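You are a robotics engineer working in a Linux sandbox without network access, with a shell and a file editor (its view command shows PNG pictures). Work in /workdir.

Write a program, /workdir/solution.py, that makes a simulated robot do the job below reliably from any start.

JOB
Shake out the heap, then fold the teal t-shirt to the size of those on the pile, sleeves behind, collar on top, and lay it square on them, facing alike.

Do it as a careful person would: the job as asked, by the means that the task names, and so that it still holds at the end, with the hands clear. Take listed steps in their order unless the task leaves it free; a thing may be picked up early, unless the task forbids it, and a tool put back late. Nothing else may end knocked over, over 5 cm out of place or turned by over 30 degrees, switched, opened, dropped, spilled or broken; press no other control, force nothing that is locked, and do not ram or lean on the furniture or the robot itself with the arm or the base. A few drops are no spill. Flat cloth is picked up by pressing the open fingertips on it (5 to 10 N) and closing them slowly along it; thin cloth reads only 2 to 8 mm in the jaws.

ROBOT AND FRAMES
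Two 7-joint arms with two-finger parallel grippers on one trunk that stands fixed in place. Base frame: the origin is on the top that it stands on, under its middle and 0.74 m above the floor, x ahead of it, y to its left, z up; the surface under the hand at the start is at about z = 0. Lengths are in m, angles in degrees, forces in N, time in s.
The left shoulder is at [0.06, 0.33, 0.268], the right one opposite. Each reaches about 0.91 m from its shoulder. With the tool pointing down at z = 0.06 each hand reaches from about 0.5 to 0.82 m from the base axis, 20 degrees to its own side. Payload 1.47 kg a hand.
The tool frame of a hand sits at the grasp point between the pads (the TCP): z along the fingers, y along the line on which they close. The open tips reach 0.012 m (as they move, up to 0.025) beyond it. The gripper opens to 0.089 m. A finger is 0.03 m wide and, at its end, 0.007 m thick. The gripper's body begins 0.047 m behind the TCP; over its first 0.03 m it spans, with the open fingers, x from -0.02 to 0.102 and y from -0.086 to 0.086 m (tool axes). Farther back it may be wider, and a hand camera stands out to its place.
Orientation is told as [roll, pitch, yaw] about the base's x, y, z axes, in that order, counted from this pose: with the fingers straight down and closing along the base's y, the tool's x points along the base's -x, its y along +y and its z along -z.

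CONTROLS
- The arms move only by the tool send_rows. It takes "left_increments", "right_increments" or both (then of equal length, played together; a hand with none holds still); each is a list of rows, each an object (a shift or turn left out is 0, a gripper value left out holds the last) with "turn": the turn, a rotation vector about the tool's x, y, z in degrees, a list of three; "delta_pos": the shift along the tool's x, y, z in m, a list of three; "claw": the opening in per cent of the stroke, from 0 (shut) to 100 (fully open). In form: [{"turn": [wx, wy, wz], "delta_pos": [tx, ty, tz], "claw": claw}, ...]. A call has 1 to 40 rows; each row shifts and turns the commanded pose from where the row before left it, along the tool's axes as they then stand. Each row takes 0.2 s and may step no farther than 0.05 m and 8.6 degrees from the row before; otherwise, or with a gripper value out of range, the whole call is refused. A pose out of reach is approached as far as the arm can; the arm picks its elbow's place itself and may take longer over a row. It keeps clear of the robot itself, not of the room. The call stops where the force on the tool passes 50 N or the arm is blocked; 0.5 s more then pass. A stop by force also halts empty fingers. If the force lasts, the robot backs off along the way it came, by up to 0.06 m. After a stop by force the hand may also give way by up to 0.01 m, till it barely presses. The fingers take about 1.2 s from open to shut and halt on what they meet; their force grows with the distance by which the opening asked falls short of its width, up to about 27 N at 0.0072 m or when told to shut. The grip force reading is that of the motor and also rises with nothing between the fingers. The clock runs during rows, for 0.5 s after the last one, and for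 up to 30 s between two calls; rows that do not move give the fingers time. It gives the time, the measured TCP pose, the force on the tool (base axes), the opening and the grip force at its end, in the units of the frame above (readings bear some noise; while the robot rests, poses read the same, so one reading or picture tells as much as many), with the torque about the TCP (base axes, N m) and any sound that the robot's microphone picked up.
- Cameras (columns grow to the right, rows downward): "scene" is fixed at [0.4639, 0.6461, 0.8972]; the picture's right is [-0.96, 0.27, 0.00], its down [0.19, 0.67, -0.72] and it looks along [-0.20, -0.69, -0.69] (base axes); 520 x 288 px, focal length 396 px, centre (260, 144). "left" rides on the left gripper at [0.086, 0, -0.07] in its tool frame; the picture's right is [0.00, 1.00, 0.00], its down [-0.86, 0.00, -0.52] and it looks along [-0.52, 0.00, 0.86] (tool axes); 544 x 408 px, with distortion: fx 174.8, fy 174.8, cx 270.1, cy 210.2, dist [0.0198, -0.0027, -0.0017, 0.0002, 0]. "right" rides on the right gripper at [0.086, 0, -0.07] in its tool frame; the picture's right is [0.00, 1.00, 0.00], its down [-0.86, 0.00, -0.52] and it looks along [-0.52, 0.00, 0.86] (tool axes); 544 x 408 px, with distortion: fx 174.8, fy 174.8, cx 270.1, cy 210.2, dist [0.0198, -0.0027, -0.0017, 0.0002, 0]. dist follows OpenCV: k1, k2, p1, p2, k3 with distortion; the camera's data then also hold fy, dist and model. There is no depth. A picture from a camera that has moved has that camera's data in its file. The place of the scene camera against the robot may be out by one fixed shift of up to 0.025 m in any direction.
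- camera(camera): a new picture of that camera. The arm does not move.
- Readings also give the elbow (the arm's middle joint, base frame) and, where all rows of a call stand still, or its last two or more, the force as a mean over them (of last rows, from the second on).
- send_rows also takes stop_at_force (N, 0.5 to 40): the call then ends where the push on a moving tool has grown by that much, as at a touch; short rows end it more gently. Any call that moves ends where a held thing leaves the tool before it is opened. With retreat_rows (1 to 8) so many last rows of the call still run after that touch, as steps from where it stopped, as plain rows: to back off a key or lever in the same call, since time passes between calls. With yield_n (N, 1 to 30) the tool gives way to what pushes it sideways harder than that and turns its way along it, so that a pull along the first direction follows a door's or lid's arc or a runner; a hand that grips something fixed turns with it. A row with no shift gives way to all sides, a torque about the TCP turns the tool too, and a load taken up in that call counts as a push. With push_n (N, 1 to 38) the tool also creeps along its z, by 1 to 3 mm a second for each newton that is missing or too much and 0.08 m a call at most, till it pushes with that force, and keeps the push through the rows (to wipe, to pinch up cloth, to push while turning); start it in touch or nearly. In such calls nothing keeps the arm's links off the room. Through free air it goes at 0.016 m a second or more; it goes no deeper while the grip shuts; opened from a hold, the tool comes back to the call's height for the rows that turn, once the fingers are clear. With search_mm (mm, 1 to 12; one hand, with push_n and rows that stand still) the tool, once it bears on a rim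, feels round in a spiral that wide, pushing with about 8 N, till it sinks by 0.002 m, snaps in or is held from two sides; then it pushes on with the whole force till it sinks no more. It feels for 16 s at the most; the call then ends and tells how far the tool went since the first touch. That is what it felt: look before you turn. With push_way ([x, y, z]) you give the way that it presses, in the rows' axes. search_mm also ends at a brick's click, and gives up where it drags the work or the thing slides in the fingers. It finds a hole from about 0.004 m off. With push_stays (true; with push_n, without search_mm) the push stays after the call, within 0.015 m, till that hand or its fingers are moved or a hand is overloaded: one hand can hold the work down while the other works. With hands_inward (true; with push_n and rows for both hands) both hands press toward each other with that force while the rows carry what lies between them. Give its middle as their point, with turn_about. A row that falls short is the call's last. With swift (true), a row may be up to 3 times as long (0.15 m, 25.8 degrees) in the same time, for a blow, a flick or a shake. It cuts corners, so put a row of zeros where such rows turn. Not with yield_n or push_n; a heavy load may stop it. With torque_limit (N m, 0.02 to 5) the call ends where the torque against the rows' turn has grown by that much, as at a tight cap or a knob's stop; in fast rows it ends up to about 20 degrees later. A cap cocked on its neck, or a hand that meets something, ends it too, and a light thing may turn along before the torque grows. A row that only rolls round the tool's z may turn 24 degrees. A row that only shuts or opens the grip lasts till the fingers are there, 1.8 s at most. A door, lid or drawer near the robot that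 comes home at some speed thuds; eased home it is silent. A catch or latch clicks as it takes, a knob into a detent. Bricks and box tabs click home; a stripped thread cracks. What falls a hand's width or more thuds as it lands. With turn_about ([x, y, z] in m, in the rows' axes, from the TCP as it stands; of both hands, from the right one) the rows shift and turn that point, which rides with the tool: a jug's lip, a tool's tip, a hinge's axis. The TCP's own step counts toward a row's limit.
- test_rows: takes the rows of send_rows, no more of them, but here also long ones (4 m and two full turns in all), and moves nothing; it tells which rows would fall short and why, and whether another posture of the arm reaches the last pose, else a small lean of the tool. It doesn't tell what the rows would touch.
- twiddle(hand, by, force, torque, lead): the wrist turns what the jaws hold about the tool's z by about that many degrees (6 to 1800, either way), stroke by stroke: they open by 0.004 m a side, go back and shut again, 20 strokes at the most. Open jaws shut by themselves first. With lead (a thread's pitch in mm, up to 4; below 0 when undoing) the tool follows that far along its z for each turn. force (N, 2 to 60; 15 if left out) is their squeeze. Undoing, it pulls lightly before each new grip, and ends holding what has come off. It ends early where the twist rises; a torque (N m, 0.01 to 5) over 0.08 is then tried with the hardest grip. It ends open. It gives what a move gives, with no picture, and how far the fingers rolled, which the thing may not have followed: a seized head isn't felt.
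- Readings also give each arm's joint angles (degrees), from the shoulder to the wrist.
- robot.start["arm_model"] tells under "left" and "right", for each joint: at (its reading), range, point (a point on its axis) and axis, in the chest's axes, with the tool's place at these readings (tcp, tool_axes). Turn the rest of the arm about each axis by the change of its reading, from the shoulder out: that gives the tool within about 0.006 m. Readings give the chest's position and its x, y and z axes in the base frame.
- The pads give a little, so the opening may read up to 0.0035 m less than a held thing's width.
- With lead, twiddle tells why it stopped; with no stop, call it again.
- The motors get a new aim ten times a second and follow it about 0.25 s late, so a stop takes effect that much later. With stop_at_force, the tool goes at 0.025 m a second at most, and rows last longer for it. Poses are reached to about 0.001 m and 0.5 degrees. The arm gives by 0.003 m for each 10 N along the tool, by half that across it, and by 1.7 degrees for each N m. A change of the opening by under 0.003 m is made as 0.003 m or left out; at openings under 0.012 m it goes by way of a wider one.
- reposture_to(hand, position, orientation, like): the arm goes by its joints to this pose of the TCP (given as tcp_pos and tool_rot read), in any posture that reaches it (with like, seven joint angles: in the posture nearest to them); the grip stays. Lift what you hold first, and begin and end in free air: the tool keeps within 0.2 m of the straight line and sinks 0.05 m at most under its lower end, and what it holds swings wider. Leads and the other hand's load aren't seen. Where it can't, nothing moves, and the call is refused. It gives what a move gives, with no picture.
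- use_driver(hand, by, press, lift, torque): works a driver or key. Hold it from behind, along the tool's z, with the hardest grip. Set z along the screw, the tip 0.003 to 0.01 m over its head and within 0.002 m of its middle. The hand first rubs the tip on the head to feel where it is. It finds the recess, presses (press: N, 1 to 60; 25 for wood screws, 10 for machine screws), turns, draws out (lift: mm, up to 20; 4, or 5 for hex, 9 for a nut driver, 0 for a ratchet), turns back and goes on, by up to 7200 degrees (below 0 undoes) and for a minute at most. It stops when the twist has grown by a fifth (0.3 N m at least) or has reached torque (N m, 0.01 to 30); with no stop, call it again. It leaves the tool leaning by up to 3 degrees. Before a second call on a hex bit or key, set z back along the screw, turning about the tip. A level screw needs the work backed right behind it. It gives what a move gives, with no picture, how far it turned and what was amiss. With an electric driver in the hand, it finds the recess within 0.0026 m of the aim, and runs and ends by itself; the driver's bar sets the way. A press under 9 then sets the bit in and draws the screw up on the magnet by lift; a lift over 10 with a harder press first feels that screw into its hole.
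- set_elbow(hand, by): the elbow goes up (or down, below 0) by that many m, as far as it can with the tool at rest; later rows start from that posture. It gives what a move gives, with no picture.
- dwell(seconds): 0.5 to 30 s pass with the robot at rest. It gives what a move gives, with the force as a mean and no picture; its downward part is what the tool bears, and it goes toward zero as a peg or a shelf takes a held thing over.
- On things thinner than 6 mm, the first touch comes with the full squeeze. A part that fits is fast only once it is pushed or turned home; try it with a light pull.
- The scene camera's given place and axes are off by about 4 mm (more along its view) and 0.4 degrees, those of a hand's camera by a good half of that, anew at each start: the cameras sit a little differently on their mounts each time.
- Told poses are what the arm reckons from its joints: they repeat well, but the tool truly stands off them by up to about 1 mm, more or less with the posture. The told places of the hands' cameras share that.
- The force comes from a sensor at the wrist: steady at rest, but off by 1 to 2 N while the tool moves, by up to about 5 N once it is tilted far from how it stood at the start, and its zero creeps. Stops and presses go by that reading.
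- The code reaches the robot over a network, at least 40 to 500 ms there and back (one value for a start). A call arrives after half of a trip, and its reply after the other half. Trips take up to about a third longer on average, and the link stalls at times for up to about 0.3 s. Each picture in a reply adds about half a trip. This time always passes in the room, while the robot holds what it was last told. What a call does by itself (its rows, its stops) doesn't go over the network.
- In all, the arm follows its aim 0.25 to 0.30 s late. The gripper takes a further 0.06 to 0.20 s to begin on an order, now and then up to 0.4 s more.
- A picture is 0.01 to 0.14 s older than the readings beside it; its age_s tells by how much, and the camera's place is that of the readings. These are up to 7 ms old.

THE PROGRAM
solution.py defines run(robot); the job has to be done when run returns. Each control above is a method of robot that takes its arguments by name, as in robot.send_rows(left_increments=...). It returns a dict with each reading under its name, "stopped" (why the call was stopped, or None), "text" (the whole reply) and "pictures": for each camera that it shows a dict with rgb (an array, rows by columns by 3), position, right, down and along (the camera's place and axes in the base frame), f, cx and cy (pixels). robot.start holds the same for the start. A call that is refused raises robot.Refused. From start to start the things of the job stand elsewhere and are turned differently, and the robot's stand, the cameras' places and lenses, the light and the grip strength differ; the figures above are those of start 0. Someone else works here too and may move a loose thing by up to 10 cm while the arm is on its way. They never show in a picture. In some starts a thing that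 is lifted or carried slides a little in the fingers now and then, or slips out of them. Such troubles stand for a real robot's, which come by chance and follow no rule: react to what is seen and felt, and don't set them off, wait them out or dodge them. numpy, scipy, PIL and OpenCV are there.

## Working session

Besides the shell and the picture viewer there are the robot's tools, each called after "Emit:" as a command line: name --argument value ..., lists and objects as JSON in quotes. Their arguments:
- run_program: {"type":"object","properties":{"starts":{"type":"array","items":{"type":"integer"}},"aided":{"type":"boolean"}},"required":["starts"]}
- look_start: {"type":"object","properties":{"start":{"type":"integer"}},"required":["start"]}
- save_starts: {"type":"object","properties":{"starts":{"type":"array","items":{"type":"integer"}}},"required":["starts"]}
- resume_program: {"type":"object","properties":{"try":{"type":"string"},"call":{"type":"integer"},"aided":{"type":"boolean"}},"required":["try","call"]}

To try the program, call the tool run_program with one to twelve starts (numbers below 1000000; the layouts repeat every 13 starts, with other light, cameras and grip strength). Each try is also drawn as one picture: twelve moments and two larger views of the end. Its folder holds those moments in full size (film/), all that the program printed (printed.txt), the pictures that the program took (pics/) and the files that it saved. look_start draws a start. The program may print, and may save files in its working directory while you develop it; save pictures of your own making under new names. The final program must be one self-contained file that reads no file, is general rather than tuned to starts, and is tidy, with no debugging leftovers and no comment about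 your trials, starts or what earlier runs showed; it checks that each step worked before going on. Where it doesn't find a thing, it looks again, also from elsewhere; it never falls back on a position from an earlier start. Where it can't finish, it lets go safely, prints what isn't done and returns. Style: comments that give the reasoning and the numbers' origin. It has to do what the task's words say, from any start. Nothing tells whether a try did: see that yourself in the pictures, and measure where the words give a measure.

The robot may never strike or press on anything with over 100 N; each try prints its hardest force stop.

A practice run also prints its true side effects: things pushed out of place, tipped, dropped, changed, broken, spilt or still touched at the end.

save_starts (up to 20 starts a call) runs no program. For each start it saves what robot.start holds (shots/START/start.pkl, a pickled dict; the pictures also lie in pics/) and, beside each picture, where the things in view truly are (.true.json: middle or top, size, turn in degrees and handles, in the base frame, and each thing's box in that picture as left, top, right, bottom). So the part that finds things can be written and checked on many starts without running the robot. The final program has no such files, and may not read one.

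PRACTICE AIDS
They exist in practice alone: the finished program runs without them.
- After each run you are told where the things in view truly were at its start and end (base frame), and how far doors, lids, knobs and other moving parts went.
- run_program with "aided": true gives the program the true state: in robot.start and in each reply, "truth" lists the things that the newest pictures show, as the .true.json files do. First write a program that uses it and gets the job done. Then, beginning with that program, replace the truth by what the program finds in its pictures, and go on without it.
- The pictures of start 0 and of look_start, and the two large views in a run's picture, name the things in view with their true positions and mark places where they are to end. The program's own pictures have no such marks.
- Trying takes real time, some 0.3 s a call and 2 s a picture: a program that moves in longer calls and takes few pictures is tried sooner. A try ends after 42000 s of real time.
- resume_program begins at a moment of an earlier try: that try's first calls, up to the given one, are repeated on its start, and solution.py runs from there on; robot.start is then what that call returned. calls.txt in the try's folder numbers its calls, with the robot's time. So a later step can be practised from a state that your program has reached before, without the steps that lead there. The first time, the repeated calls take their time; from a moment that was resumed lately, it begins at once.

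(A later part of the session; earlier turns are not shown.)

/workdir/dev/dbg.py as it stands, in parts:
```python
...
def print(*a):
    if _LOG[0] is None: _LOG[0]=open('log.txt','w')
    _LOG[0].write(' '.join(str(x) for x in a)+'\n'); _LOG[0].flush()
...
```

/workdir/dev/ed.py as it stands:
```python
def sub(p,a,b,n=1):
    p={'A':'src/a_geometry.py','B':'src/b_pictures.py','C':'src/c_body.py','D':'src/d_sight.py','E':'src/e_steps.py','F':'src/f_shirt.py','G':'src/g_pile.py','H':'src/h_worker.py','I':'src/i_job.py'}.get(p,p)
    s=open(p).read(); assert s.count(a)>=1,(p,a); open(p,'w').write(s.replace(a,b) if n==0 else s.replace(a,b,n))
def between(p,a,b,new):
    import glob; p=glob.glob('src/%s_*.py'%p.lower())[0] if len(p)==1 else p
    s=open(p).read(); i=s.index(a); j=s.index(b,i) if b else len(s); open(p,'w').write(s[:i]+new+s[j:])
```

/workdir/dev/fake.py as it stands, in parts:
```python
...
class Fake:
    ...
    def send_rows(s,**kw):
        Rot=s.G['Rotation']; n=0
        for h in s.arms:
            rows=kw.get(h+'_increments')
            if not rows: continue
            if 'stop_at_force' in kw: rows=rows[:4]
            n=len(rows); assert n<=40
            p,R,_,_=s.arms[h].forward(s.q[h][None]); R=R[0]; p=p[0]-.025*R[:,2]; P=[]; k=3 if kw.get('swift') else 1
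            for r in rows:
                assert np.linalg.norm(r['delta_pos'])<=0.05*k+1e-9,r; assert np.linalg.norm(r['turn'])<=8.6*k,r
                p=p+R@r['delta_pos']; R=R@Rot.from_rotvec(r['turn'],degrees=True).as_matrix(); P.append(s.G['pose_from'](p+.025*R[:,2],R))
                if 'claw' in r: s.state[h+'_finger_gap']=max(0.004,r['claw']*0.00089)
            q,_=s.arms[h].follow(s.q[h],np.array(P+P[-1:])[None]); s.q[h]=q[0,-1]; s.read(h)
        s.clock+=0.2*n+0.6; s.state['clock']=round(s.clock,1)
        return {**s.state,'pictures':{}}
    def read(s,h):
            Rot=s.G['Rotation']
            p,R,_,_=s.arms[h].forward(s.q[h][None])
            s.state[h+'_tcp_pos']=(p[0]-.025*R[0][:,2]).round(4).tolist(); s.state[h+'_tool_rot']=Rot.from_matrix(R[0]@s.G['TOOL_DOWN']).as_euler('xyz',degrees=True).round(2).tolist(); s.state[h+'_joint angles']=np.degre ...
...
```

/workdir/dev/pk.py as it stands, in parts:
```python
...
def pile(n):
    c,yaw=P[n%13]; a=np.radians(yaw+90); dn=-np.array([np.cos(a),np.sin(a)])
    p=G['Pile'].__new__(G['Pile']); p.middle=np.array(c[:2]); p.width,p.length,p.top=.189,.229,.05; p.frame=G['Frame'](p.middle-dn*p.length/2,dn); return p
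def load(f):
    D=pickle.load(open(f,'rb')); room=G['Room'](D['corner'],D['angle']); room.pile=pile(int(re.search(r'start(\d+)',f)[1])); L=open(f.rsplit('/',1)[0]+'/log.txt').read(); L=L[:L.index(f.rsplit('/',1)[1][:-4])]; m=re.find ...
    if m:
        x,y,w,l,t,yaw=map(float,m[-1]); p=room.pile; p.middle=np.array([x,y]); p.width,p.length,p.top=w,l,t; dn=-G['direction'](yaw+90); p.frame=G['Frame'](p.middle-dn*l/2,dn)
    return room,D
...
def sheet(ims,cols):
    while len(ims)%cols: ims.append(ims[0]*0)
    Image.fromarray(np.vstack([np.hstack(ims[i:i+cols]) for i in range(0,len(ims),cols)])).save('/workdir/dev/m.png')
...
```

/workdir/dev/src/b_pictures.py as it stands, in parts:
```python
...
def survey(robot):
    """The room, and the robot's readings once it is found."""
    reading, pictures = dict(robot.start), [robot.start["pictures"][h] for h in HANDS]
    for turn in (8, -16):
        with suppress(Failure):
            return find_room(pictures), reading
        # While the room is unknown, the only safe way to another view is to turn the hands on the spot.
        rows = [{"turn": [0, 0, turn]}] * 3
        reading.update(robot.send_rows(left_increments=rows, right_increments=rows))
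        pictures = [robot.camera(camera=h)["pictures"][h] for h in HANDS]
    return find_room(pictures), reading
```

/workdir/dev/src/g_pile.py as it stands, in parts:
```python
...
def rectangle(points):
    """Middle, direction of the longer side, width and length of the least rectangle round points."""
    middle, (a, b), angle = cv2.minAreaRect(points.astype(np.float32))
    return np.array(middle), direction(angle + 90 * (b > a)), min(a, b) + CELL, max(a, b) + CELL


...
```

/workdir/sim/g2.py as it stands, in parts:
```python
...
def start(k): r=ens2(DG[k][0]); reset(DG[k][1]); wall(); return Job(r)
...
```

```bash
cd /workdir/dev; cat > /tmp/chk.py <<'E'
import symtable,builtins,sys,time
sys.path.insert(0,'/workdir/dev')
s=open('/workdir/solution.py').read()
G={}; exec(compile(s,'sol','exec'),G)
def walk(t):
    for x in t.get_symbols():
        if x.is_global() and x.is_referenced() and x.get_name() not in G and not hasattr(builtins,x.get_name()): print('undefined',t.get_name(),x.get_name())
    for c in t.get_children(): walk(c)
walk(symtable.symtable(s,'sol','exec'))
import fake
r=fake.Fake(0,G)
# survey retry
orig=G['find_room']; n=[0]
def fr(p):
    n[0]+=1
    if n[0]<3: raise G['Failure']('x')
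    return orig([r.start['pictures'][h] for h in G['HANDS']])
G['find_room']=fr
t=time.time(); G['run'](r); print(r.clock,time.time()-t,n)
E
timeout 500 python3 /tmp/chk.py 2>&1 | tail -5
```

```text
  File "sol", line 384, in survey
  File "/workdir/dev/fake.py", line 19, in send_rows
    assert np.linalg.norm(r['delta_pos'])<=0.05*k+1e-9,r; assert np.linalg.norm(r['turn'])<=8.6*k,r
                          ~^^^^^^^^^^^^^
KeyError: 'delta_pos'
```

```bash
cd /workdir/dev; python3 - <<'E'
from ed import *
sub('fake.py',"            for r in rows:\n","            for r in rows:\n                r={'delta_pos':[0,0,0],'turn':[0,0,0],**r}\n")
E
timeout 500 python3 /tmp/chk.py 2>&1 | tail -5
```

```text
  File "sol", line 384, in survey
  File "/workdir/dev/fake.py", line 20, in send_rows
    assert np.linalg.norm(r['delta_pos'])<=0.05*k+1e-9,r; assert np.linalg.norm(r['turn'])<=8.6*k,r
                                                                 ^^^^^^^^^^^^^^^^^^^^^^^^^^^^^^^^
AssertionError: {'delta_pos': [0, 0, 0], 'turn': [0, 0, -16]}
```

```bash
cd /workdir/dev; python3 - <<'E'
from ed import *
sub('B',"for turn in (8, -16):","for turn, count in ((8, 3), (-8, 6)):")
sub('B','rows = [{"turn": [0, 0, turn]}] * 3','rows = [{"turn": [0, 0, turn]}] * count')
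E
python3 final.py; timeout 500 python3 /tmp/chk.py 2>&1 | tail -5
```

```text
2188 lines
A step failed at 197 s: the pile was not found.
A step failed at 206 s: the pile was not found.
A step failed at 214 s: the pile was not found.
Not done: the shirt could not be folded and laid on the pile.
213.92313640241852 15.291714668273926 [3]
```

```bash
cd /workdir; cp solution.py dev/old/sol019.py; mkdir -p dev/old/c16; cp dev/src/*.py dev/old/c16/
```

```text
(no output)
```

Emit:
run_program --starts '[74,75,76,77,78,79,80,81,82,83,84,85]'

```text
start 74: the program ran to its end; ended at 341 s after 173 calls; force stops 0; side effects: none; picture: runs/019_start74/film.png
truly, at the start (base frame, m): teal t-shirt middle [0.115, 0.14, 0.032], its own corners (two of the hem, then the upper outer ends) [[0.12, 0.184, 0.001], [0.145, 0.137, 0.002], [0.139, 0.029, 0.001], [0.057, 0.172, 0.001]], the middle of its top edge [0.116, 0.105, 0.044], 20% lying open; folded teal t-shirt middle [0.303, -0.394, 0.039], turned -67.0 degrees; folded teal t-shirt middle [0.31, -0.387, 0.018], turned -68.0 degrees; display board middle [0.305, -0.391, 0.004], turned -67.0 degrees
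truly, at the end (base frame, m): teal t-shirt middle [0.292, -0.397, 0.065], its own corners (two of the hem, then the upper outer ends) [[0.334, -0.335, 0.055], [0.39, -0.412, 0.053], [0.317, -0.346, 0.069], [0.33, -0.397, 0.069]], the middle of its top edge [0.404, -0.36, 0.055], 27% lying open; folded teal t-shirt middle [0.303, -0.395, 0.039], turned -67.0 degrees; folded teal t-shirt middle [0.31, -0.387, 0.018], turned -68.0 degrees; display board middle [0.305, -0.391, 0.004], turned -67.0 degrees
On the pile: 0.190 by 0.220 m; as shares of the limits: size 0.17, sticking out 0.40, roundness 0.49, collar 0.16, wrinkles 0.34, place 0.56.
Done: the shirt lies folded on the pile.

start 75: the program ran to its end; ended at 506 s after 226 calls; force stops 0; side effects: none; picture: runs/019_start75/film.png
truly, at the start (base frame, m): teal t-shirt middle [0.139, 0.11, 0.032], its own corners (two of the hem, then the upper outer ends) [[0.139, 0.066, 0.001], [0.11, 0.11, 0.002], [0.104, 0.218, 0.001], [0.2, 0.084, 0.001]], the middle of its top edge [0.135, 0.145, 0.044], 19% lying open; folded teal t-shirt middle [0.359, -0.416, 0.039], turned -94.0 degrees; folded teal t-shirt middle [0.365, -0.417, 0.018], turned -95.0 degrees; display board middle [0.363, -0.414, 0.004], turned -95.0 degrees
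truly, at the end (base frame, m): teal t-shirt middle [0.345, -0.417, 0.063], its own corners (two of the hem, then the upper outer ends) [[0.424, -0.372, 0.051], [0.412, -0.475, 0.054], [0.408, -0.382, 0.06], [0.37, -0.43, 0.069]], the middle of its top edge [0.471, -0.419, 0.053], 29% lying open; folded teal t-shirt middle [0.359, -0.416, 0.039], turned -94.0 degrees; folded teal t-shirt middle [0.365, -0.417, 0.018], turned -95.0 degrees; display board middle [0.363, -0.414, 0.004], turned -95.0 degrees
On the pile: 0.191 by 0.236 m; as shares of the limits: size 0.55, sticking out 0.60, roundness 0.55, collar 0.08, wrinkles 0.00, place 0.40.
Done: the shirt lies folded on the pile.

start 76: the program ran to its end; ended at 951 s after 426 calls; force stops 0; side effects: none; picture: runs/019_start76/film.png
truly, at the start (base frame, m): teal t-shirt middle [0.15, 0.056, 0.032], its own corners (two of the hem, then the upper outer ends) [[0.133, 0.015, 0.001], [0.122, 0.067, 0.002], [0.158, 0.169, 0.001], [0.196, 0.009, 0.001]], the middle of its top edge [0.159, 0.09, 0.044], 19% lying open; folded teal t-shirt middle [0.06, -0.54, 0.039], turned -96.0 degrees; folded teal t-shirt middle [0.07, -0.538, 0.018], turned -98.0 degrees; display board middle [0.064, -0.539, 0.004], turned -97.0 degrees
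truly, at the end (base frame, m): teal t-shirt middle [0.049, -0.536, 0.062], its own corners (two of the hem, then the upper outer ends) [[0.16, -0.487, 0.051], [0.111, -0.564, 0.056], [0.097, -0.532, 0.064], [0.083, -0.587, 0.062]], the middle of its top edge [0.162, -0.571, 0.051], 28% lying open; display board middle [0.064, -0.539, 0.004], turned -97.0 degrees
On the pile: 0.189 by 0.232 m; as shares of the limits: size 0.28, sticking out 0.45, roundness 0.35, collar 0.24, wrinkles 0.16, place 0.57.
Done: the shirt lies folded on the pile.

start 77: the program ran to its end; ended at 329 s after 173 calls; force stops 0; side effects: none; picture: runs/019_start77/film.png
truly, at the start (base frame, m): teal t-shirt middle [0.124, 0.132, 0.032], its own corners (two of the hem, then the upper outer ends) [[0.127, 0.176, 0.001], [0.154, 0.13, 0.002], [0.152, 0.022, 0.001], [0.065, 0.161, 0.001]], the middle of its top edge [0.127, 0.097, 0.044], 20% lying open; folded teal t-shirt middle [0.33, -0.433, 0.039], turned -52.0 degrees; folded teal t-shirt middle [0.334, -0.431, 0.018], turned -53.0 degrees; display board middle [0.331, -0.429, 0.004], turned -52.0 degrees
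truly, at the end (base frame, m): teal t-shirt middle [0.327, -0.439, 0.062], its own corners (two of the hem, then the upper outer ends) [[0.375, -0.363, 0.054], [0.383, -0.407, 0.062], [0.317, -0.384, 0.06], [0.368, -0.442, 0.064]], the middle of its top edge [0.41, -0.361, 0.051], 27% lying open; folded teal t-shirt middle [0.33, -0.433, 0.039], turned -52.0 degrees; folded teal t-shirt middle [0.334, -0.431, 0.018], turned -53.0 degrees; display board middle [0.331, -0.429, 0.004], turned -52.0 degrees
On the pile: 0.176 by 0.225 m; as shares of the limits: size 0.44, sticking out 0.19, roundness 0.04, collar 0.16, wrinkles 0.02, place 0.41.
Done: the shirt lies folded on the pile.

start 78: the program ran to its end; ended at 1233 s after 583 calls; force stops 0; side effects: none; picture: runs/019_start78/film.png
truly, at the start (base frame, m): teal t-shirt middle [0.168, 0.09, 0.032], its own corners (two of the hem, then the upper outer ends) [[0.254, 0.09, 0.002], [0.175, 0.084, 0.001], [0.137, 0.195, 0.001], [0.211, 0.007, 0.001]], the middle of its top edge [0.084, 0.132, 0.002], 20% lying open
truly, at the end (base frame, m): teal t-shirt middle [0.009, -0.569, 0.064], its own corners (two of the hem, then the upper outer ends) [[0.13, -0.551, 0.051], [0.09, -0.62, 0.054], [0.049, -0.551, 0.07], [0.016, -0.615, 0.064]], the middle of its top edge [0.1, -0.624, 0.052], 26% lying open; folded teal t-shirt middle [0.012, -0.571, 0.039], turned -112.0 degrees; folded teal t-shirt middle [0.018, -0.576, 0.018], turned -113.0 degrees; display board middle [0.017, -0.57, 0.004], turned -113.0 degrees
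On the pile: 0.191 by 0.219 m; as shares of the limits: size 0.23, sticking out 0.69, roundness 0.78, collar 0.24, wrinkles 0.32, place 1.21.
A step failed at 778 s: stopped in row 6 (left hand): the held thing left the tool; the commanded pose is now the measured one.
On the pile: 0.188 by 0.220 m; as shares of the limits: size 0.21, sticking out 0.32, roundness 0.31, collar 0.24, wrinkles 0.05, place 0.60.
Done: the shirt lies folded on the pile.

start 79: the program ran to its end; ended at 557 s after 269 calls; force stops 0; side effects: none; picture: runs/019_start79/film.png
truly, at the start (base frame, m): teal t-shirt middle [0.181, 0.478, 0.032], its own corners (two of the hem, then the upper outer ends) [[0.097, 0.46, 0.002], [0.173, 0.482, 0.001], [0.233, 0.381, 0.001], [0.122, 0.55, 0.001]], the middle of its top edge [0.272, 0.453, 0.002], 20% lying open; folded teal t-shirt middle [0.227, -0.038, 0.039], turned -64.0 degrees; folded teal t-shirt middle [0.233, -0.036, 0.018], turned -65.0 degrees; display board middle [0.229, -0.035, 0.004], turned -65.0 degrees
truly, at the end (base frame, m): teal t-shirt middle [0.223, -0.041, 0.063], its own corners (two of the hem, then the upper outer ends) [[0.25, 0.018, 0.056], [0.29, -0.045, 0.054], [0.259, 0.038, 0.061], [0.293, -0.063, 0.061]], the middle of its top edge [0.341, 0.002, 0.046], 29% lying open; folded teal t-shirt middle [0.227, -0.038, 0.039], turned -64.0 degrees; folded teal t-shirt middle [0.233, -0.036, 0.018], turned -65.0 degrees; display board middle [0.229, -0.035, 0.004], turned -65.0 degrees
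A step failed at 169 s: stopped (left hand): the arm was blocked (arm near the other arm); the commanded pose is now the measured one.
A step failed at 173 s: the arms have no room for spreading the shirt.
A step failed at 185 s: the arms have no room for spreading the shirt.
On the pile: 0.185 by 0.232 m; as shares of the limits: size 0.25, sticking out 0.33, roundness 0.25, collar 0.16, wrinkles 0.00, place 0.52.
Done: the shirt lies folded on the pile.

start 80: the program ran to its end; ended at 552 s after 292 calls; force stops 0; side effects: none; picture: runs/019_start80/film.png
truly, at the start (base frame, m): teal t-shirt middle [0.144, 0.119, 0.032], its own corners (two of the hem, then the upper outer ends) [[0.153, 0.162, 0.001], [0.173, 0.113, 0.002], [0.157, 0.006, 0.001], [0.089, 0.156, 0.001]], the middle of its top edge [0.142, 0.084, 0.044], 20% lying open; folded teal t-shirt middle [0.164, -0.527, 0.039], turned -87.0 degrees; folded teal t-shirt middle [0.173, -0.524, 0.018], turned -89.0 degrees; display board middle [0.167, -0.525, 0.004], turned -88.0 degrees
truly, at the end (base frame, m): teal t-shirt middle [0.144, -0.521, 0.062], its own corners (two of the hem, then the upper outer ends) [[0.226, -0.504, 0.055], [0.235, -0.542, 0.051], [0.185, -0.512, 0.068], [0.171, -0.555, 0.065]], the middle of its top edge [0.261, -0.513, 0.051], 29% lying open; folded teal t-shirt middle [0.164, -0.527, 0.039], turned -87.0 degrees; folded teal t-shirt middle [0.173, -0.524, 0.018], turned -89.0 degrees; display board middle [0.167, -0.525, 0.004], turned -88.0 degrees
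On the pile: 0.197 by 0.219 m; as shares of the limits: size 0.54, sticking out 0.38, roundness 0.37, collar 0.64, wrinkles 0.00, place 0.50.
Done: the shirt lies folded on the pile.

start 81: the program ran to its end; ended at 649 s after 326 calls; force stops 0; side effects: none; picture: runs/019_start81/film.png
truly, at the start (base frame, m): teal t-shirt middle [0.13, 0.145, 0.032], its own corners (two of the hem, then the upper outer ends) [[0.05, 0.114, 0.002], [0.122, 0.148, 0.001], [0.196, 0.058, 0.001], [0.06, 0.207, 0.001]], the middle of its top edge [0.224, 0.135, 0.002], 20% lying open; folded teal t-shirt middle [0.169, -0.522, 0.039], turned -81.0 degrees; folded teal t-shirt middle [0.176, -0.521, 0.018], turned -83.0 degrees; display board middle [0.172, -0.519, 0.004], turned -82.0 degrees
truly, at the end (base frame, m): teal t-shirt middle [0.16, -0.525, 0.062], its own corners (two of the hem, then the upper outer ends) [[0.24, -0.475, 0.055], [0.241, -0.53, 0.059], [0.205, -0.489, 0.068], [0.217, -0.559, 0.064]], the middle of its top edge [0.275, -0.514, 0.051], 28% lying open; folded teal t-shirt middle [0.176, -0.521, 0.018], turned -83.0 degrees; display board middle [0.172, -0.519, 0.004], turned -82.0 degrees
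A step failed at 69 s: the arms have no room for spreading the shirt.
On the pile: 0.195 by 0.232 m; as shares of the limits: size 0.36, sticking out 0.41, roundness 0.59, collar 0.08, wrinkles 0.01, place 0.25.
Done: the shirt lies folded on the pile.

start 82: the program ran to its end; ended at 484 s after 210 calls; force stops 0; side effects: none; picture: runs/019_start82/film.png
truly, at the start (base frame, m): teal t-shirt middle [0.149, 0.096, 0.032], its own corners (two of the hem, then the upper outer ends) [[0.236, 0.1, 0.002], [0.157, 0.091, 0.001], [0.115, 0.201, 0.001], [0.196, 0.015, 0.001]], the middle of its top edge [0.064, 0.136, 0.002], 20% lying open; folded teal t-shirt middle [0.015, -0.547, 0.039], turned -75.0 degrees; display board middle [0.018, -0.544, 0.004], turned -76.0 degrees
truly, at the end (base frame, m): teal t-shirt middle [-0.007, -0.554, 0.062], its own corners (two of the hem, then the upper outer ends) [[0.069, -0.489, 0.058], [0.07, -0.539, 0.058], [0.024, -0.506, 0.07], [0.037, -0.589, 0.059]], the middle of its top edge [0.095, -0.499, 0.051], 27% lying open; folded teal t-shirt middle [0.015, -0.547, 0.039], turned -75.0 degrees; folded teal t-shirt middle [0.022, -0.545, 0.018], turned -77.0 degrees; display board middle [0.018, -0.544, 0.004], turned -76.0 degrees
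On the pile: 0.189 by 0.231 m; as shares of the limits: size 0.27, sticking out 0.44, roundness 0.53, collar 0.56, wrinkles 0.00, place 0.53.
Done: the shirt lies folded on the pile.

start 83: the program ran to its end; ended at 608 s after 279 calls; force stops 0; side effects: none; picture: runs/019_start83/film.png
truly, at the start (base frame, m): teal t-shirt middle [0.265, 0.449, 0.032], its own corners (two of the hem, then the upper outer ends) [[0.246, 0.409, 0.001], [0.238, 0.461, 0.002], [0.277, 0.562, 0.001], [0.31, 0.401, 0.001]], the middle of its top edge [0.275, 0.483, 0.044], 19% lying open; folded teal t-shirt middle [0.182, -0.108, 0.039], turned -101.0 degrees; folded teal t-shirt middle [0.19, -0.108, 0.018], turned -102.0 degrees; display board middle [0.186, -0.106, 0.004], turned -102.0 degrees
truly, at the end (base frame, m): teal t-shirt middle [0.163, -0.106, 0.062], its own corners (two of the hem, then the upper outer ends) [[0.246, -0.068, 0.054], [0.218, -0.151, 0.054], [0.221, -0.097, 0.059], [0.194, -0.146, 0.063]], the middle of its top edge [0.278, -0.146, 0.051], 30% lying open; folded teal t-shirt middle [0.182, -0.108, 0.039], turned -101.0 degrees; folded teal t-shirt middle [0.19, -0.108, 0.018], turned -102.0 degrees; display board middle [0.186, -0.106, 0.004], turned -102.0 degrees
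On the pile: 0.187 by 0.238 m; as shares of the limits: size 0.57, sticking out 0.29, roundness 0.17, collar 0.16, wrinkles 0.68, place 0.50.
Done: the shirt lies folded on the pile.

start 84: the program ran to its end; ended at 386 s after 202 calls; force stops 0; side effects: none; picture: runs/019_start84/film.png
truly, at the start (base frame, m): teal t-shirt middle [0.115, 0.116, 0.032], its own corners (two of the hem, then the upper outer ends) [[0.196, 0.147, 0.002], [0.124, 0.113, 0.001], [0.049, 0.203, 0.001], [0.185, 0.054, 0.001]], the middle of its top edge [0.022, 0.126, 0.002], 20% lying open; folded teal t-shirt middle [0.334, -0.499, 0.039], turned -89.0 degrees; folded teal t-shirt middle [0.342, -0.504, 0.018], turned -90.0 degrees; display board middle [0.338, -0.497, 0.004], turned -90.0 degrees
truly, at the end (base frame, m): teal t-shirt middle [0.32, -0.502, 0.062], its own corners (two of the hem, then the upper outer ends) [[0.402, -0.481, 0.051], [0.389, -0.505, 0.057], [0.359, -0.488, 0.067], [0.349, -0.55, 0.06]], the middle of its top edge [0.434, -0.509, 0.051], 27% lying open; folded teal t-shirt middle [0.334, -0.499, 0.039], turned -89.0 degrees; folded teal t-shirt middle [0.342, -0.504, 0.018], turned -90.0 degrees; display board middle [0.338, -0.497, 0.004], turned -90.0 degrees
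A step failed at 5 s: stopped (left hand): the arm was blocked; the commanded pose is now the measured one.
A step failed at 11 s: stopped (left hand): the arm was blocked; the commanded pose is now the measured one.
A step failed at 17 s: stopped (left hand): the arm was blocked; the commanded pose is now the measured one.
A step failed at 22 s: stopped (left hand): the arm was blocked; the commanded pose is now the measured one.
A step failed at 26 s: stopped (left hand): the arm was blocked; the commanded pose is now the measured one.
On the pile: 0.179 by 0.229 m; as shares of the limits: size 0.32, sticking out 0.24, roundness 0.26, collar 0.00, wrinkles 0.00, place 0.40.
Done: the shirt lies folded on the pile.

start 85: the program ran to its end; ended at 423 s after 196 calls; force stops 0; side effects: none; picture: runs/019_start85/film.png
truly, at the start (base frame, m): teal t-shirt middle [0.198, 0.461, 0.032], its own corners (two of the hem, then the upper outer ends) [[0.21, 0.504, 0.001], [0.227, 0.454, 0.002], [0.206, 0.348, 0.001], [0.145, 0.501, 0.001]], the middle of its top edge [0.195, 0.426, 0.044], 20% lying open; folded teal t-shirt middle [0.277, -0.131, 0.039], turned -65.0 degrees; folded teal t-shirt middle [0.283, -0.131, 0.018], turned -67.0 degrees; display board middle [0.28, -0.127, 0.004], turned -66.0 degrees
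truly, at the end (base frame, m): teal t-shirt middle [0.265, -0.131, 0.062], its own corners (two of the hem, then the upper outer ends) [[0.342, -0.059, 0.054], [0.351, -0.15, 0.056], [0.29, -0.095, 0.071], [0.3, -0.127, 0.061]], the middle of its top edge [0.369, -0.082, 0.056], 29% lying open; folded teal t-shirt middle [0.278, -0.131, 0.039], turned -65.0 degrees; folded teal t-shirt middle [0.283, -0.131, 0.018], turned -67.0 degrees; display board middle [0.28, -0.127, 0.004], turned -66.0 degrees
On the pile: 0.194 by 0.226 m; as shares of the limits: size 0.29, sticking out 0.25, roundness 0.35, collar 0.00, wrinkles 0.00, place 0.28.
Done: the shirt lies folded on the pile.
```

```bash
cd /workdir; ls runs/019_start74 runs/019_start74/film; ls runs/019_start74/pics | tail -8; cat dev/pk2.py; cat dev/endt.py | head -30
```

```text
runs/019_start74:
calls.txt
film
film.png
pics
printed.txt
solution.py

runs/019_start74/film:
00_0s.png
01_19s.png
02_48s.png
03_66s.png
04_90s.png
05_109s.png
06_142s.png
07_169s.png
08_202s.png
09_240s.png
10_301s.png
11_341s.png
179_right.json
179_right.png
181_right.json
181_right.png
206_right.json
206_right.png
208_right.json
208_right.png
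from pk import *
import glob
ims=[]
for f in sum([sorted(glob.glob('../runs/%s*/v*_end.pkl'%g)) for g in sys.argv[1:]],[]):
    room,D=load(f); im,c=draw(room,D['shots'],.0012,.068); pile=room.pile
    try:
        p=G['Packet'](room,D['shots']); F=p.faults()
        for q in pile.frame.local(p.rim): im[c(*q)[::-1][0]%im.shape[0],c(*q)[0]%im.shape[1]]=(255,0,255)
        print(f[9:-8],'%.0fx%.0f t%.0f'%(*p.size*1e3,p.turn),(pile.frame.local(pile.frame.origin+p.shift)*1e3).round(),' '.join('%s%.1f'%(k[:2],v) for k,v in F.items()), (np.ptp(p.frame.local(np.array(D['truth']['corners'])[:,:2]),axis=0)*1e3).round() if D['truth'] else 0)
        label(im,f,'%.0fx%.0f t%.0f'%(*p.size*1e3,p.turn)); cv2.putText(im,' '.join('%s%.1f'%(k[:2],v) for k,v in F.items()),(2,10),0,.38,(0,0,160),1)
        if D['truth']:
            for q in D['truth']['corners']: cv2.circle(im,c(*room.pile.frame.local(np.array(q[:2]))),2,(255,255,0),-1)
    except G['Failure'] as e: label(im,f,str(e))
    ims.append(im)
sheet(ims,8)
"""endt.py NNN [start/vNN ...]: truth of the end views in the pile's frame"""
import sys,glob,pickle,numpy as np,re
P=pickle.load(open('/workdir/dev/piles.pkl','rb'))
for f in sorted(glob.glob('/workdir/runs/%s*/v*_end.pkl'%sys.argv[1])):
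    key=f.split('start')[1][:-8]
    if sys.argv[2:] and key not in sys.argv[2:]: continue
    d=pickle.load(open(f,'rb')); t=d['truth']; n=int(re.search(r'start(\d+)',f)[1]); c,yaw=P[n%13]; a=np.radians(yaw+90); dn=-np.array([np.cos(a),np.sin(a)]); sd=np.array([-dn[1],dn[0]])
    L=lambda p:(np.round((np.array(p)[...,:2]-c[:2])@np.c_[sd,dn]*1000)).astype(int).tolist()
    print(key,('top %d open %s cor %s hem %s neck %s'%(round((t['top_z']-.05)*1000),t['lies_open'],sorted(L(t['corners']),key=lambda p:(p[1]>0,p[0])),L(t['own_corners'][:2]),L(t['neck']))).replace(', ',','))
print({k:v for k,v in t.items()})
```

View /workdir/runs/019_start74/film.png

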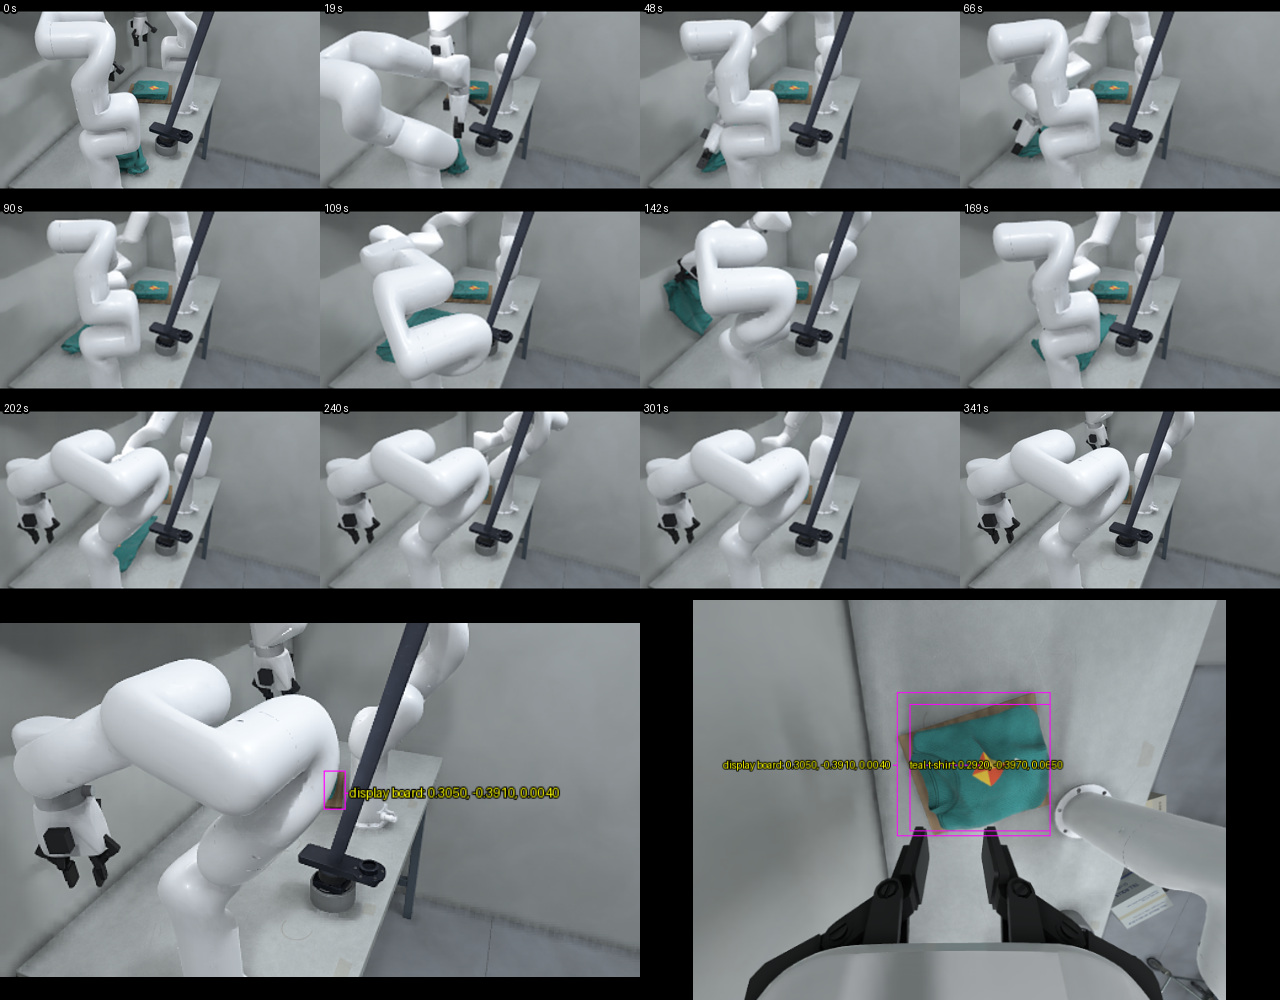

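```bash
cd /workdir/dev; cat pk.py; cat src/g_pile.py; cat ../runs/019_start74/pics/208_right.json; tail -5 ../runs/019_start74/calls.txt | cut -c1-300; cat ../shots/0/pics/*scene*.true.json | head -c 2500
```

```text
"""pk.py [-c cols] [-p px] files : packets in the pile's frame (collar up)"""
import fake,pickle,sys,re,numpy as np,cv2
from PIL import Image
G=fake.load(); P=pickle.load(open('/workdir/dev/piles.pkl','rb'))
def pile(n):
    c,yaw=P[n%13]; a=np.radians(yaw+90); dn=-np.array([np.cos(a),np.sin(a)])
    p=G['Pile'].__new__(G['Pile']); p.middle=np.array(c[:2]); p.width,p.length,p.top=.189,.229,.05; p.frame=G['Frame'](p.middle-dn*p.length/2,dn); return p
def load(f):
    D=pickle.load(open(f,'rb')); room=G['Room'](D['corner'],D['angle']); room.pile=pile(int(re.search(r'start(\d+)',f)[1])); L=open(f.rsplit('/',1)[0]+'/log.txt').read(); L=L[:L.index(f.rsplit('/',1)[1][:-4])]; m=re.findall(r'pile=mid \[ *(\S+) +(\S+) *\] w(\S+) l(\S+) top(\S+) yaw(\S+)',L)
    if m:
        x,y,w,l,t,yaw=map(float,m[-1]); p=room.pile; p.middle=np.array([x,y]); p.width,p.length,p.top=w,l,t; dn=-G['direction'](yaw+90); p.frame=G['Frame'](p.middle-dn*l/2,dn)
    return room,D
def draw(room,shots,px=.0008,z=.075,k=0):
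    y,x=np.meshgrid(np.arange(-.035,.275,px),np.arange(-.135,.135,px),indexing='ij'); fr=room.pile.frame
    Pp=np.dstack([fr.origin+x[...,None]*fr.side+y[...,None]*fr.down,np.full(x.shape,z)]); p,h=shots[k]
    im,seen=G['sample'](p,p['rgb'],Pp,h); t=G['tealness'](im)>.4; im=np.clip(im*170./max(60,np.median(im[...,1][t])),0,255).astype(np.uint8).copy()
    c=lambda x,y:(int((x+.135)/px),int((y+.035)/px))
    for sx in(-1,1):
        for yy,sy in((0,1),(.229,-1)):
            cv2.line(im,c(sx*.0945,yy),c(sx*.08,yy),(255,0,0)); cv2.line(im,c(sx*.0945,yy),c(sx*.0945,yy+sy*.015),(255,0,0))
    return im,c
def sheet(ims,cols):
    while len(ims)%cols: ims.append(ims[0]*0)
    Image.fromarray(np.vstack([np.hstack(ims[i:i+cols]) for i in range(0,len(ims),cols)])).save('/workdir/dev/m.png')
def label(im,f,more=''): cv2.putText(im,re.sub(r'.*runs/0?|_start|_end.pkl',' ',f).strip()+' '+more,(3,im.shape[0]-4),0,.4,(200,0,0),1)
if __name__=='__main__':
    a=sys.argv[1:]; cols=4; px=.0008
    while a[0].startswith('-'):
        if a[0]=='-c': cols=int(a[1])
        if a[0]=='-p': px=float(a[1])
        a=a[2:]
    ims=[]
    for f in a:
        room,D=load(f); im,c=draw(room,D['shots'],px); label(im,f)
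        if D['truth']:
            for q in D['truth']['corners']: cv2.circle(im,c(*room.pile.frame.local(np.array(q[:2]))),3,(255,255,0),-1)
        ims.append(im)
    sheet(ims,cols)


# ---------------------------------------------------------------- the pile

def rectangle(points):
    """Middle, direction of the longer side, width and length of the least rectangle round points."""
    middle, (a, b), angle = cv2.minAreaRect(points.astype(np.float32))
    return np.array(middle), direction(angle + 90 * (b > a)), min(a, b) + CELL, max(a, b) + CELL


def print_place(room, shots, near):
    """Where the print is that two pictures show within 0.13 m of near, and how high."""
    spots = []
    for shot in shots:
        view = TopView(room, [shot], 0.06)
        within = ndimage.binary_fill_holes(view.teal > 0.33) & (np.linalg.norm(view.xy - near, axis=2) < 0.13)
        spot = within & ndimage.binary_erosion(view.warm > 0.55)
        if spot.sum() * CELL ** 2 < 3e-4:
            raise Failure("the print of the top shirt on the pile was not seen")
        spots.append(above(view.xy[spot].mean(0), 0.06))
    return crossing([picture["position"] for picture, _ in shots], spots)


class Pile:
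    """The folded shirts on their board. The frame starts in the middle of the collar's end."""

    def __init__(self, room, shots):
        """From two pictures, the first taken from straight above, where no side of it shows."""
        view, mask = self.patch(room, shots[0], 0.04)
        self.print = print_place(room, shots, view.xy[mask].mean(0))
        self.top = self.print[2]
        # The top shirt is widest about half its thickness below its top.
        view, mask = self.patch(room, shots[0], self.top - 0.012)
        self.middle, along, self.width, self.length = rectangle(view.xy[mask])
        whole = view.seen[ndimage.binary_dilation(mask, iterations=2) & ~mask].mean() > 0.93
        if not (whole and 0.015 < self.top < 0.15 and mask.sum() * CELL ** 2 > 0.85 * self.width * self.length):
            note("bad pile", view=view, whole=whole, top=self.top, w=self.width, l=self.length, a=mask.sum() * CELL ** 2)
            raise Failure("the pile was not seen whole")
        # The print lies on the chest, beyond the middle as seen from the collar.
        down = along * np.sign((self.print[:2] - self.middle) @ along)
        self.frame = Frame(self.middle - down * self.length / 2, down)

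    @staticmethod
    def patch(room, shot, height):
        view = TopView(room, [shot], height)
        on_wood = [mask for mask, wood in view.cloth_parts() if wood > 0.2]
        if not on_wood:
            raise Failure("the pile was not found")
        return view, on_wood[0]

    def outside(self, points):
        """How far points lie outside it, seen from above."""
        beyond = np.abs(self.frame.local(points[..., :2]) - [0, self.length / 2]) - [self.width / 2, self.length / 2]
        return np.linalg.norm(np.maximum(beyond, 0), axis=-1)

    def distance(self, points):
        return np.hypot(self.outside(points), np.maximum(points[..., 2] - self.top, 0))

    def hides(self, view):
        """The cells of a view of the table in which it may show, even with one more shirt on it."""
        eyes = [picture["position"] for picture, _ in view.shots]
        return np.any([self.outside(view.xy + (eye[:2] - view.xy) * z / eye[2]) < 0.012
                       for eye in eyes for z in np.linspace(0, self.top + 0.04, 3)], 0)

    def corners(self):
        return self.frame.at(np.array([-1, 1, 1, -1]) * self.width / 2, np.array([0, 0, 1, 1]) * self.length)


def best_loop(score, stiffness):
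    """One column of score for each row, round a ring of rows, with the highest sum; each column
    of difference between neighbours costs stiffness."""
    rows, columns = score.shape
    jumps = stiffness * np.abs(np.subtract.outer(range(columns), range(columns)))
    total, before = np.zeros(columns), []
    # Of two rounds the middle one is taken, where the free ends do not matter.
    for row in np.tile(score, (2, 1)):
        before.append((total - jumps).argmax(1))
        total = (total - jumps).max(1) + row
    path = [total.argmax()]
    for step in before[:0:-1]:
        path.insert(0, step[path[0]])
    return np.roll(path[rows // 2:][:rows], rows // 2)


class Packet:
    """The folded shirt as it lies on the pile, from two pictures as for the pile itself.

    Its frame starts in its middle; turn and shift are what it lies off the pile by."""

    def __init__(self, room, shots):
        pile = self.pile = room.pile
        kite = print_place(room, shots, pile.middle)
        if kite[2] < pile.top + 0.012:
            raise Failure("the shirt does not cover the pile")
        rim = self.rim = self.trace(shots[0][0], kite[:2] - (OUTLINE.PRINT - pile.length / 2) * pile.frame.down)
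        # Four times an edge's direction is the same for all edges of a rectangle.
        chords = (np.roll(rim, 8, 0) - rim) @ [1, 1j]
        self.turn = wrap(np.angle(np.sum(chords ** 4 / np.abs(chords) ** 3), True) - 4 * heading(pile.frame.down)) / 4
        axes = Frame(pile.middle, direction(heading(pile.frame.down) + self.turn))
        low, high = axes.local(rim).min(0), axes.local(rim).max(0)
        self.size, self.frame = high - low, Frame(axes.at(*(low + high) / 2), axes.down)
        self.shift = self.frame.origin - pile.middle
        self.view = TopView(room, shots[:1], kite[2] - 0.01)
        self.collar = collar_place(self.view, Frame(self.frame.at(0, -self.size[1] / 2), axes.down))

    def trace(self, picture, middle):
        """Points round its rim, which shows against the board by its colour, and against the
        shirt below by a step in brightness."""
        pile, eye, height = self.pile, picture["position"], self.pile.top + 0.024
        ways = direction(np.arange(0, 360, 3)).T
        # The search runs from 0.04 m within a rounded rectangle of the pile's size to 0.07 m outside it.
        expected = 0.5 / np.linalg.norm(pile.frame.local(pile.frame.origin + ways) / [pile.width, pile.length], 6, axis=1)
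        xy = middle + (expected[:, None] + np.arange(-0.04, 0.07, 0.001))[..., None] * ways[:, None]
        rgb, _ = sample(picture, picture["rgb"], np.dstack([xy, np.full(xy.shape[:2], height)]))
        teal = np.cumsum(tealness(rgb)[:, ::-1] > 0.25, 1)[:, ::-1] > 0
        over_pile = pile.outside(eye[:2] + (xy - eye[:2]) * (eye[2] - pile.top + 0.012) / (eye[2] - height)) < 0.003
        light = np.log(rgb[..., 1] + np.float32(5))
        step = ndimage.correlate1d(light, [1, 0, 0, 0, -1], 1)
        # The shirt below is mostly the darker one. An outer edge in line with the pile's may be the pile's.
        score = np.where(np.roll(teal, -5, 1) & teal & over_pile, np.minimum(np.maximum(step, -step / 2), 0.2), teal - 1.0)
        outer = teal & ~np.roll(teal, -1, 1)
        score[outer] = np.where(over_pile, 0.12, 0.3)[outer]
        return xy[np.arange(len(xy)), best_loop(score, 0.012)]

    def off_pile(self):
        """How far it lies off the pile's edges, or askew, as a share of what is allowed."""
        pile = self.pile
        local = pile.frame.local(self.rim)
        edges = np.array([local.min(0), local.max(0)]) - [[-pile.width / 2, 0], [pile.width / 2, pile.length]]
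        return max(np.abs(edges).max() / 0.025, abs(self.turn) / 10)

    def wrinkles(self):
        """The area of its top, print and collar aside, where the brightness steps by 2 per cent a
        millimetre, as a share of 8 square centimetres, which is what one sharp pleat covers."""
        view = self.view
        outline = np.rint(view.cell(self.rim)[:, ::-1]).astype(np.int32)
        top = cv2.fillPoly(np.zeros(view.seen.shape, np.uint8), [outline], 1) > 0
        unprinted = view.teal > 0.8 * np.median(view.teal[top])
        plain = ndimage.binary_erosion(top, iterations=8) & ndimage.binary_erosion(unprinted, iterations=4)
        if self.collar is not None:
            plain &= np.linalg.norm(self.frame.local(view.xy) + [0, self.size[1] / 2] - self.collar, axis=2) > 0.07
        slope = ndimage.gaussian_gradient_magnitude(np.log(view.rgb[..., 1] + np.float32(5)), 1.0) / CELL
        return np.sum(plain & (slope > 20)) * CELL ** 2 / 8e-4

    def faults(self):
        """Its faults of shape, each as a share of what is allowed."""
        x, y = self.frame.local(self.rim).T
        edges = [(x, np.abs(y) < 0.085), (-x, np.abs(y) < 0.085), (y, np.abs(x) < 0.065)]
        return {"size": np.abs(self.size - [self.pile.width, self.pile.length]).max() / 0.025,
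                "sticking out": max(out.max() - np.median(out[along & (out > 0)]) for out, along in edges) / 0.015,
                # The pile's shirts fill 0.92 of their rectangle.
                "roundness": (0.92 - cv2.contourArea(self.rim.astype(np.float32)) / self.size.prod()) / 0.1,
                "collar": 2 if self.collar is None else abs(self.collar[0]) / 0.025}

    def misshapen(self):
        return max(self.faults().values())

    def worst(self):
        return max(self.misshapen(), self.wrinkles(), self.off_pile())

    def __str__(self):
        shares = {**self.faults(), "wrinkles": self.wrinkles(), "place": self.off_pile()}
        return (f"{self.size[0]:.3f} by {self.size[1]:.3f} m; as shares of the limits: "
                + ", ".join(f"{name} {share:.2f}" for name, share in shares.items()))
{"position": [0.3545, -0.4225, 0.3689], "right": [-0.9938, -0.1108, -0.0013], "down": [-0.1062, 0.9499, 0.2941], "along": [-0.0314, 0.2924, -0.9557], "f": 174.8, "cx": 270.1, "cy": 210.2, "fy": 174.8, "dist": [0.0198, -0.0027, -0.0017, 0.0002, 0], "model": "radial", "age_s": 0.041}169 336.3 s send_rows
170 339.2 s reposture_to
171 339.4 s camera
172 341.0 s send_rows
173 341.2 s camera
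{"time_s": 0.0, "things": [{"name": "teal t-shirt", "centre": [0.168, 0.09, 0.032], "corners": [[0.063, 0.128, 0.005], [0.223, -0.018, 0.004], [0.269, 0.071, 0.011], [0.137, 0.211, 0.012]], "top_z": 0.108, "own_corners": [[0.254, 0.09, 0.002], [0.175, 0.084, 0.001], [0.137, 0.195, 0.001], [0.211, 0.007, 0.001]], "lies_open": 0.2, "neck": [0.084, 0.132, 0.002], "box": [268, 179, 351, 251]}]}
```

```bash
cd /workdir/dev; cat > fin.py <<'E'
"""fin.py NNN [starts]: last view of each try in the TRUE pile frame, with the pile's true outline"""
from pk import *
import glob,json
def shot(f):
    d={k:(np.array(v) if isinstance(v,list) else v) for k,v in json.load(open(f[:-3]+'json')).items()}; d['rgb']=np.array(Image.open(f).convert('RGB')); return d
def draw2(p,fr,px,z):
    y,x=np.meshgrid(np.arange(-.04,.27,px),np.arange(-.135,.135,px),indexing='ij')
    Pp=np.dstack([fr.origin+x[...,None]*fr.side+y[...,None]*fr.down,np.full(x.shape,z)])
    im,seen=G['sample'](p,p['rgb'],Pp); t=G['tealness'](im)>.4; im=np.clip(im*160./max(60,np.median(im[...,1][t])),0,255).astype(np.uint8).copy()
    c=lambda x,y:(int((x+.135)/px),int((y+.04)/px))
    for sx in(-1,1):
        for yy,sy in((0,1),(.229,-1)):
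            cv2.line(im,c(sx*.0945,yy),c(sx*.07,yy),(255,0,0)); cv2.line(im,c(sx*.0945,yy),c(sx*.0945,yy+sy*.025),(255,0,0))
    cv2.rectangle(im,c(-.1195,-.025),c(.1195,.254),(255,255,0))
    return im
if __name__=='__main__':
    ims=[]; px=float(__import__('os').environ.get('PX',.0008))
    for d in sorted(glob.glob('../runs/%s_start*'%sys.argv[1]),key=lambda d:int(d.split('start')[1])):
        n=int(d.split('start')[1])
        if sys.argv[2:] and str(n) not in sys.argv[2:]: continue
        fs=sorted(glob.glob(d+'/pics/*.png'),key=lambda f:int(f.rsplit('/',1)[1].split('_')[0]))
        im=draw2(shot(fs[-2]),pile(n).frame,px,.068); cv2.putText(im,str(n),(3,14),0,.5,(200,0,0),1); ims.append(im)
    sheet(ims,min(4,len(ims)))
E
python3 fin.py 019; python3 -c "
import json,glob
for f in sorted(glob.glob('/workdir/shots/1/pics/*.true.json')):
    for t in json.load(open(f))['things']:
        if 'folded' in t['name']: print(t)
" | head -3; python3 -c "
import pickle; print(pickle.load(open('/workdir/dev/piles.pkl','rb')))"
```

```text
{'name': 'folded teal t-shirt', 'centre': [0.227, -0.038, 0.039], 'size': [0.189, 0.229, 0.021], 'yaw': -64.0, 'tilt': 0, 'foot_top_z': [0.029, 0.05], 'box': [-12, 101, -3, 128]}
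{'name': 'folded teal t-shirt', 'centre': [0.233, -0.036, 0.018], 'size': [0.189, 0.229, 0.021], 'yaw': -65.0, 'tilt': 0, 'foot_top_z': [0.006, 0.03], 'box': [-12, 85, 16, 138]}
{'name': 'folded teal t-shirt', 'centre': [0.227, -0.038, 0.039], 'size': [0.189, 0.229, 0.021], 'yaw': -64.0, 'tilt': 0, 'foot_top_z': [0.029, 0.05], 'box': [109, -2, 279, 132]}
{0: ([0.013, -0.571], -112.0), 1: ([0.227, -0.038], -64.0), 2: ([0.164, -0.527], -87.0), 3: ([0.169, -0.522], -81.0), 4: ([0.015, -0.547], -75.0), 5: ([0.182, -0.108], -101.0), 6: ([0.334, -0.499], -89.0), 7: ([0.277, -0.131], -65.0), 8: ([0.281, -0.419], -99.0), 10: ([0.359, -0.416], -94.0), 11: ([0.06, -0.54], -96.0), 12: ([0.33, -0.433], -52.0), 9: ([0.303, -0.394], -67.0)}
```

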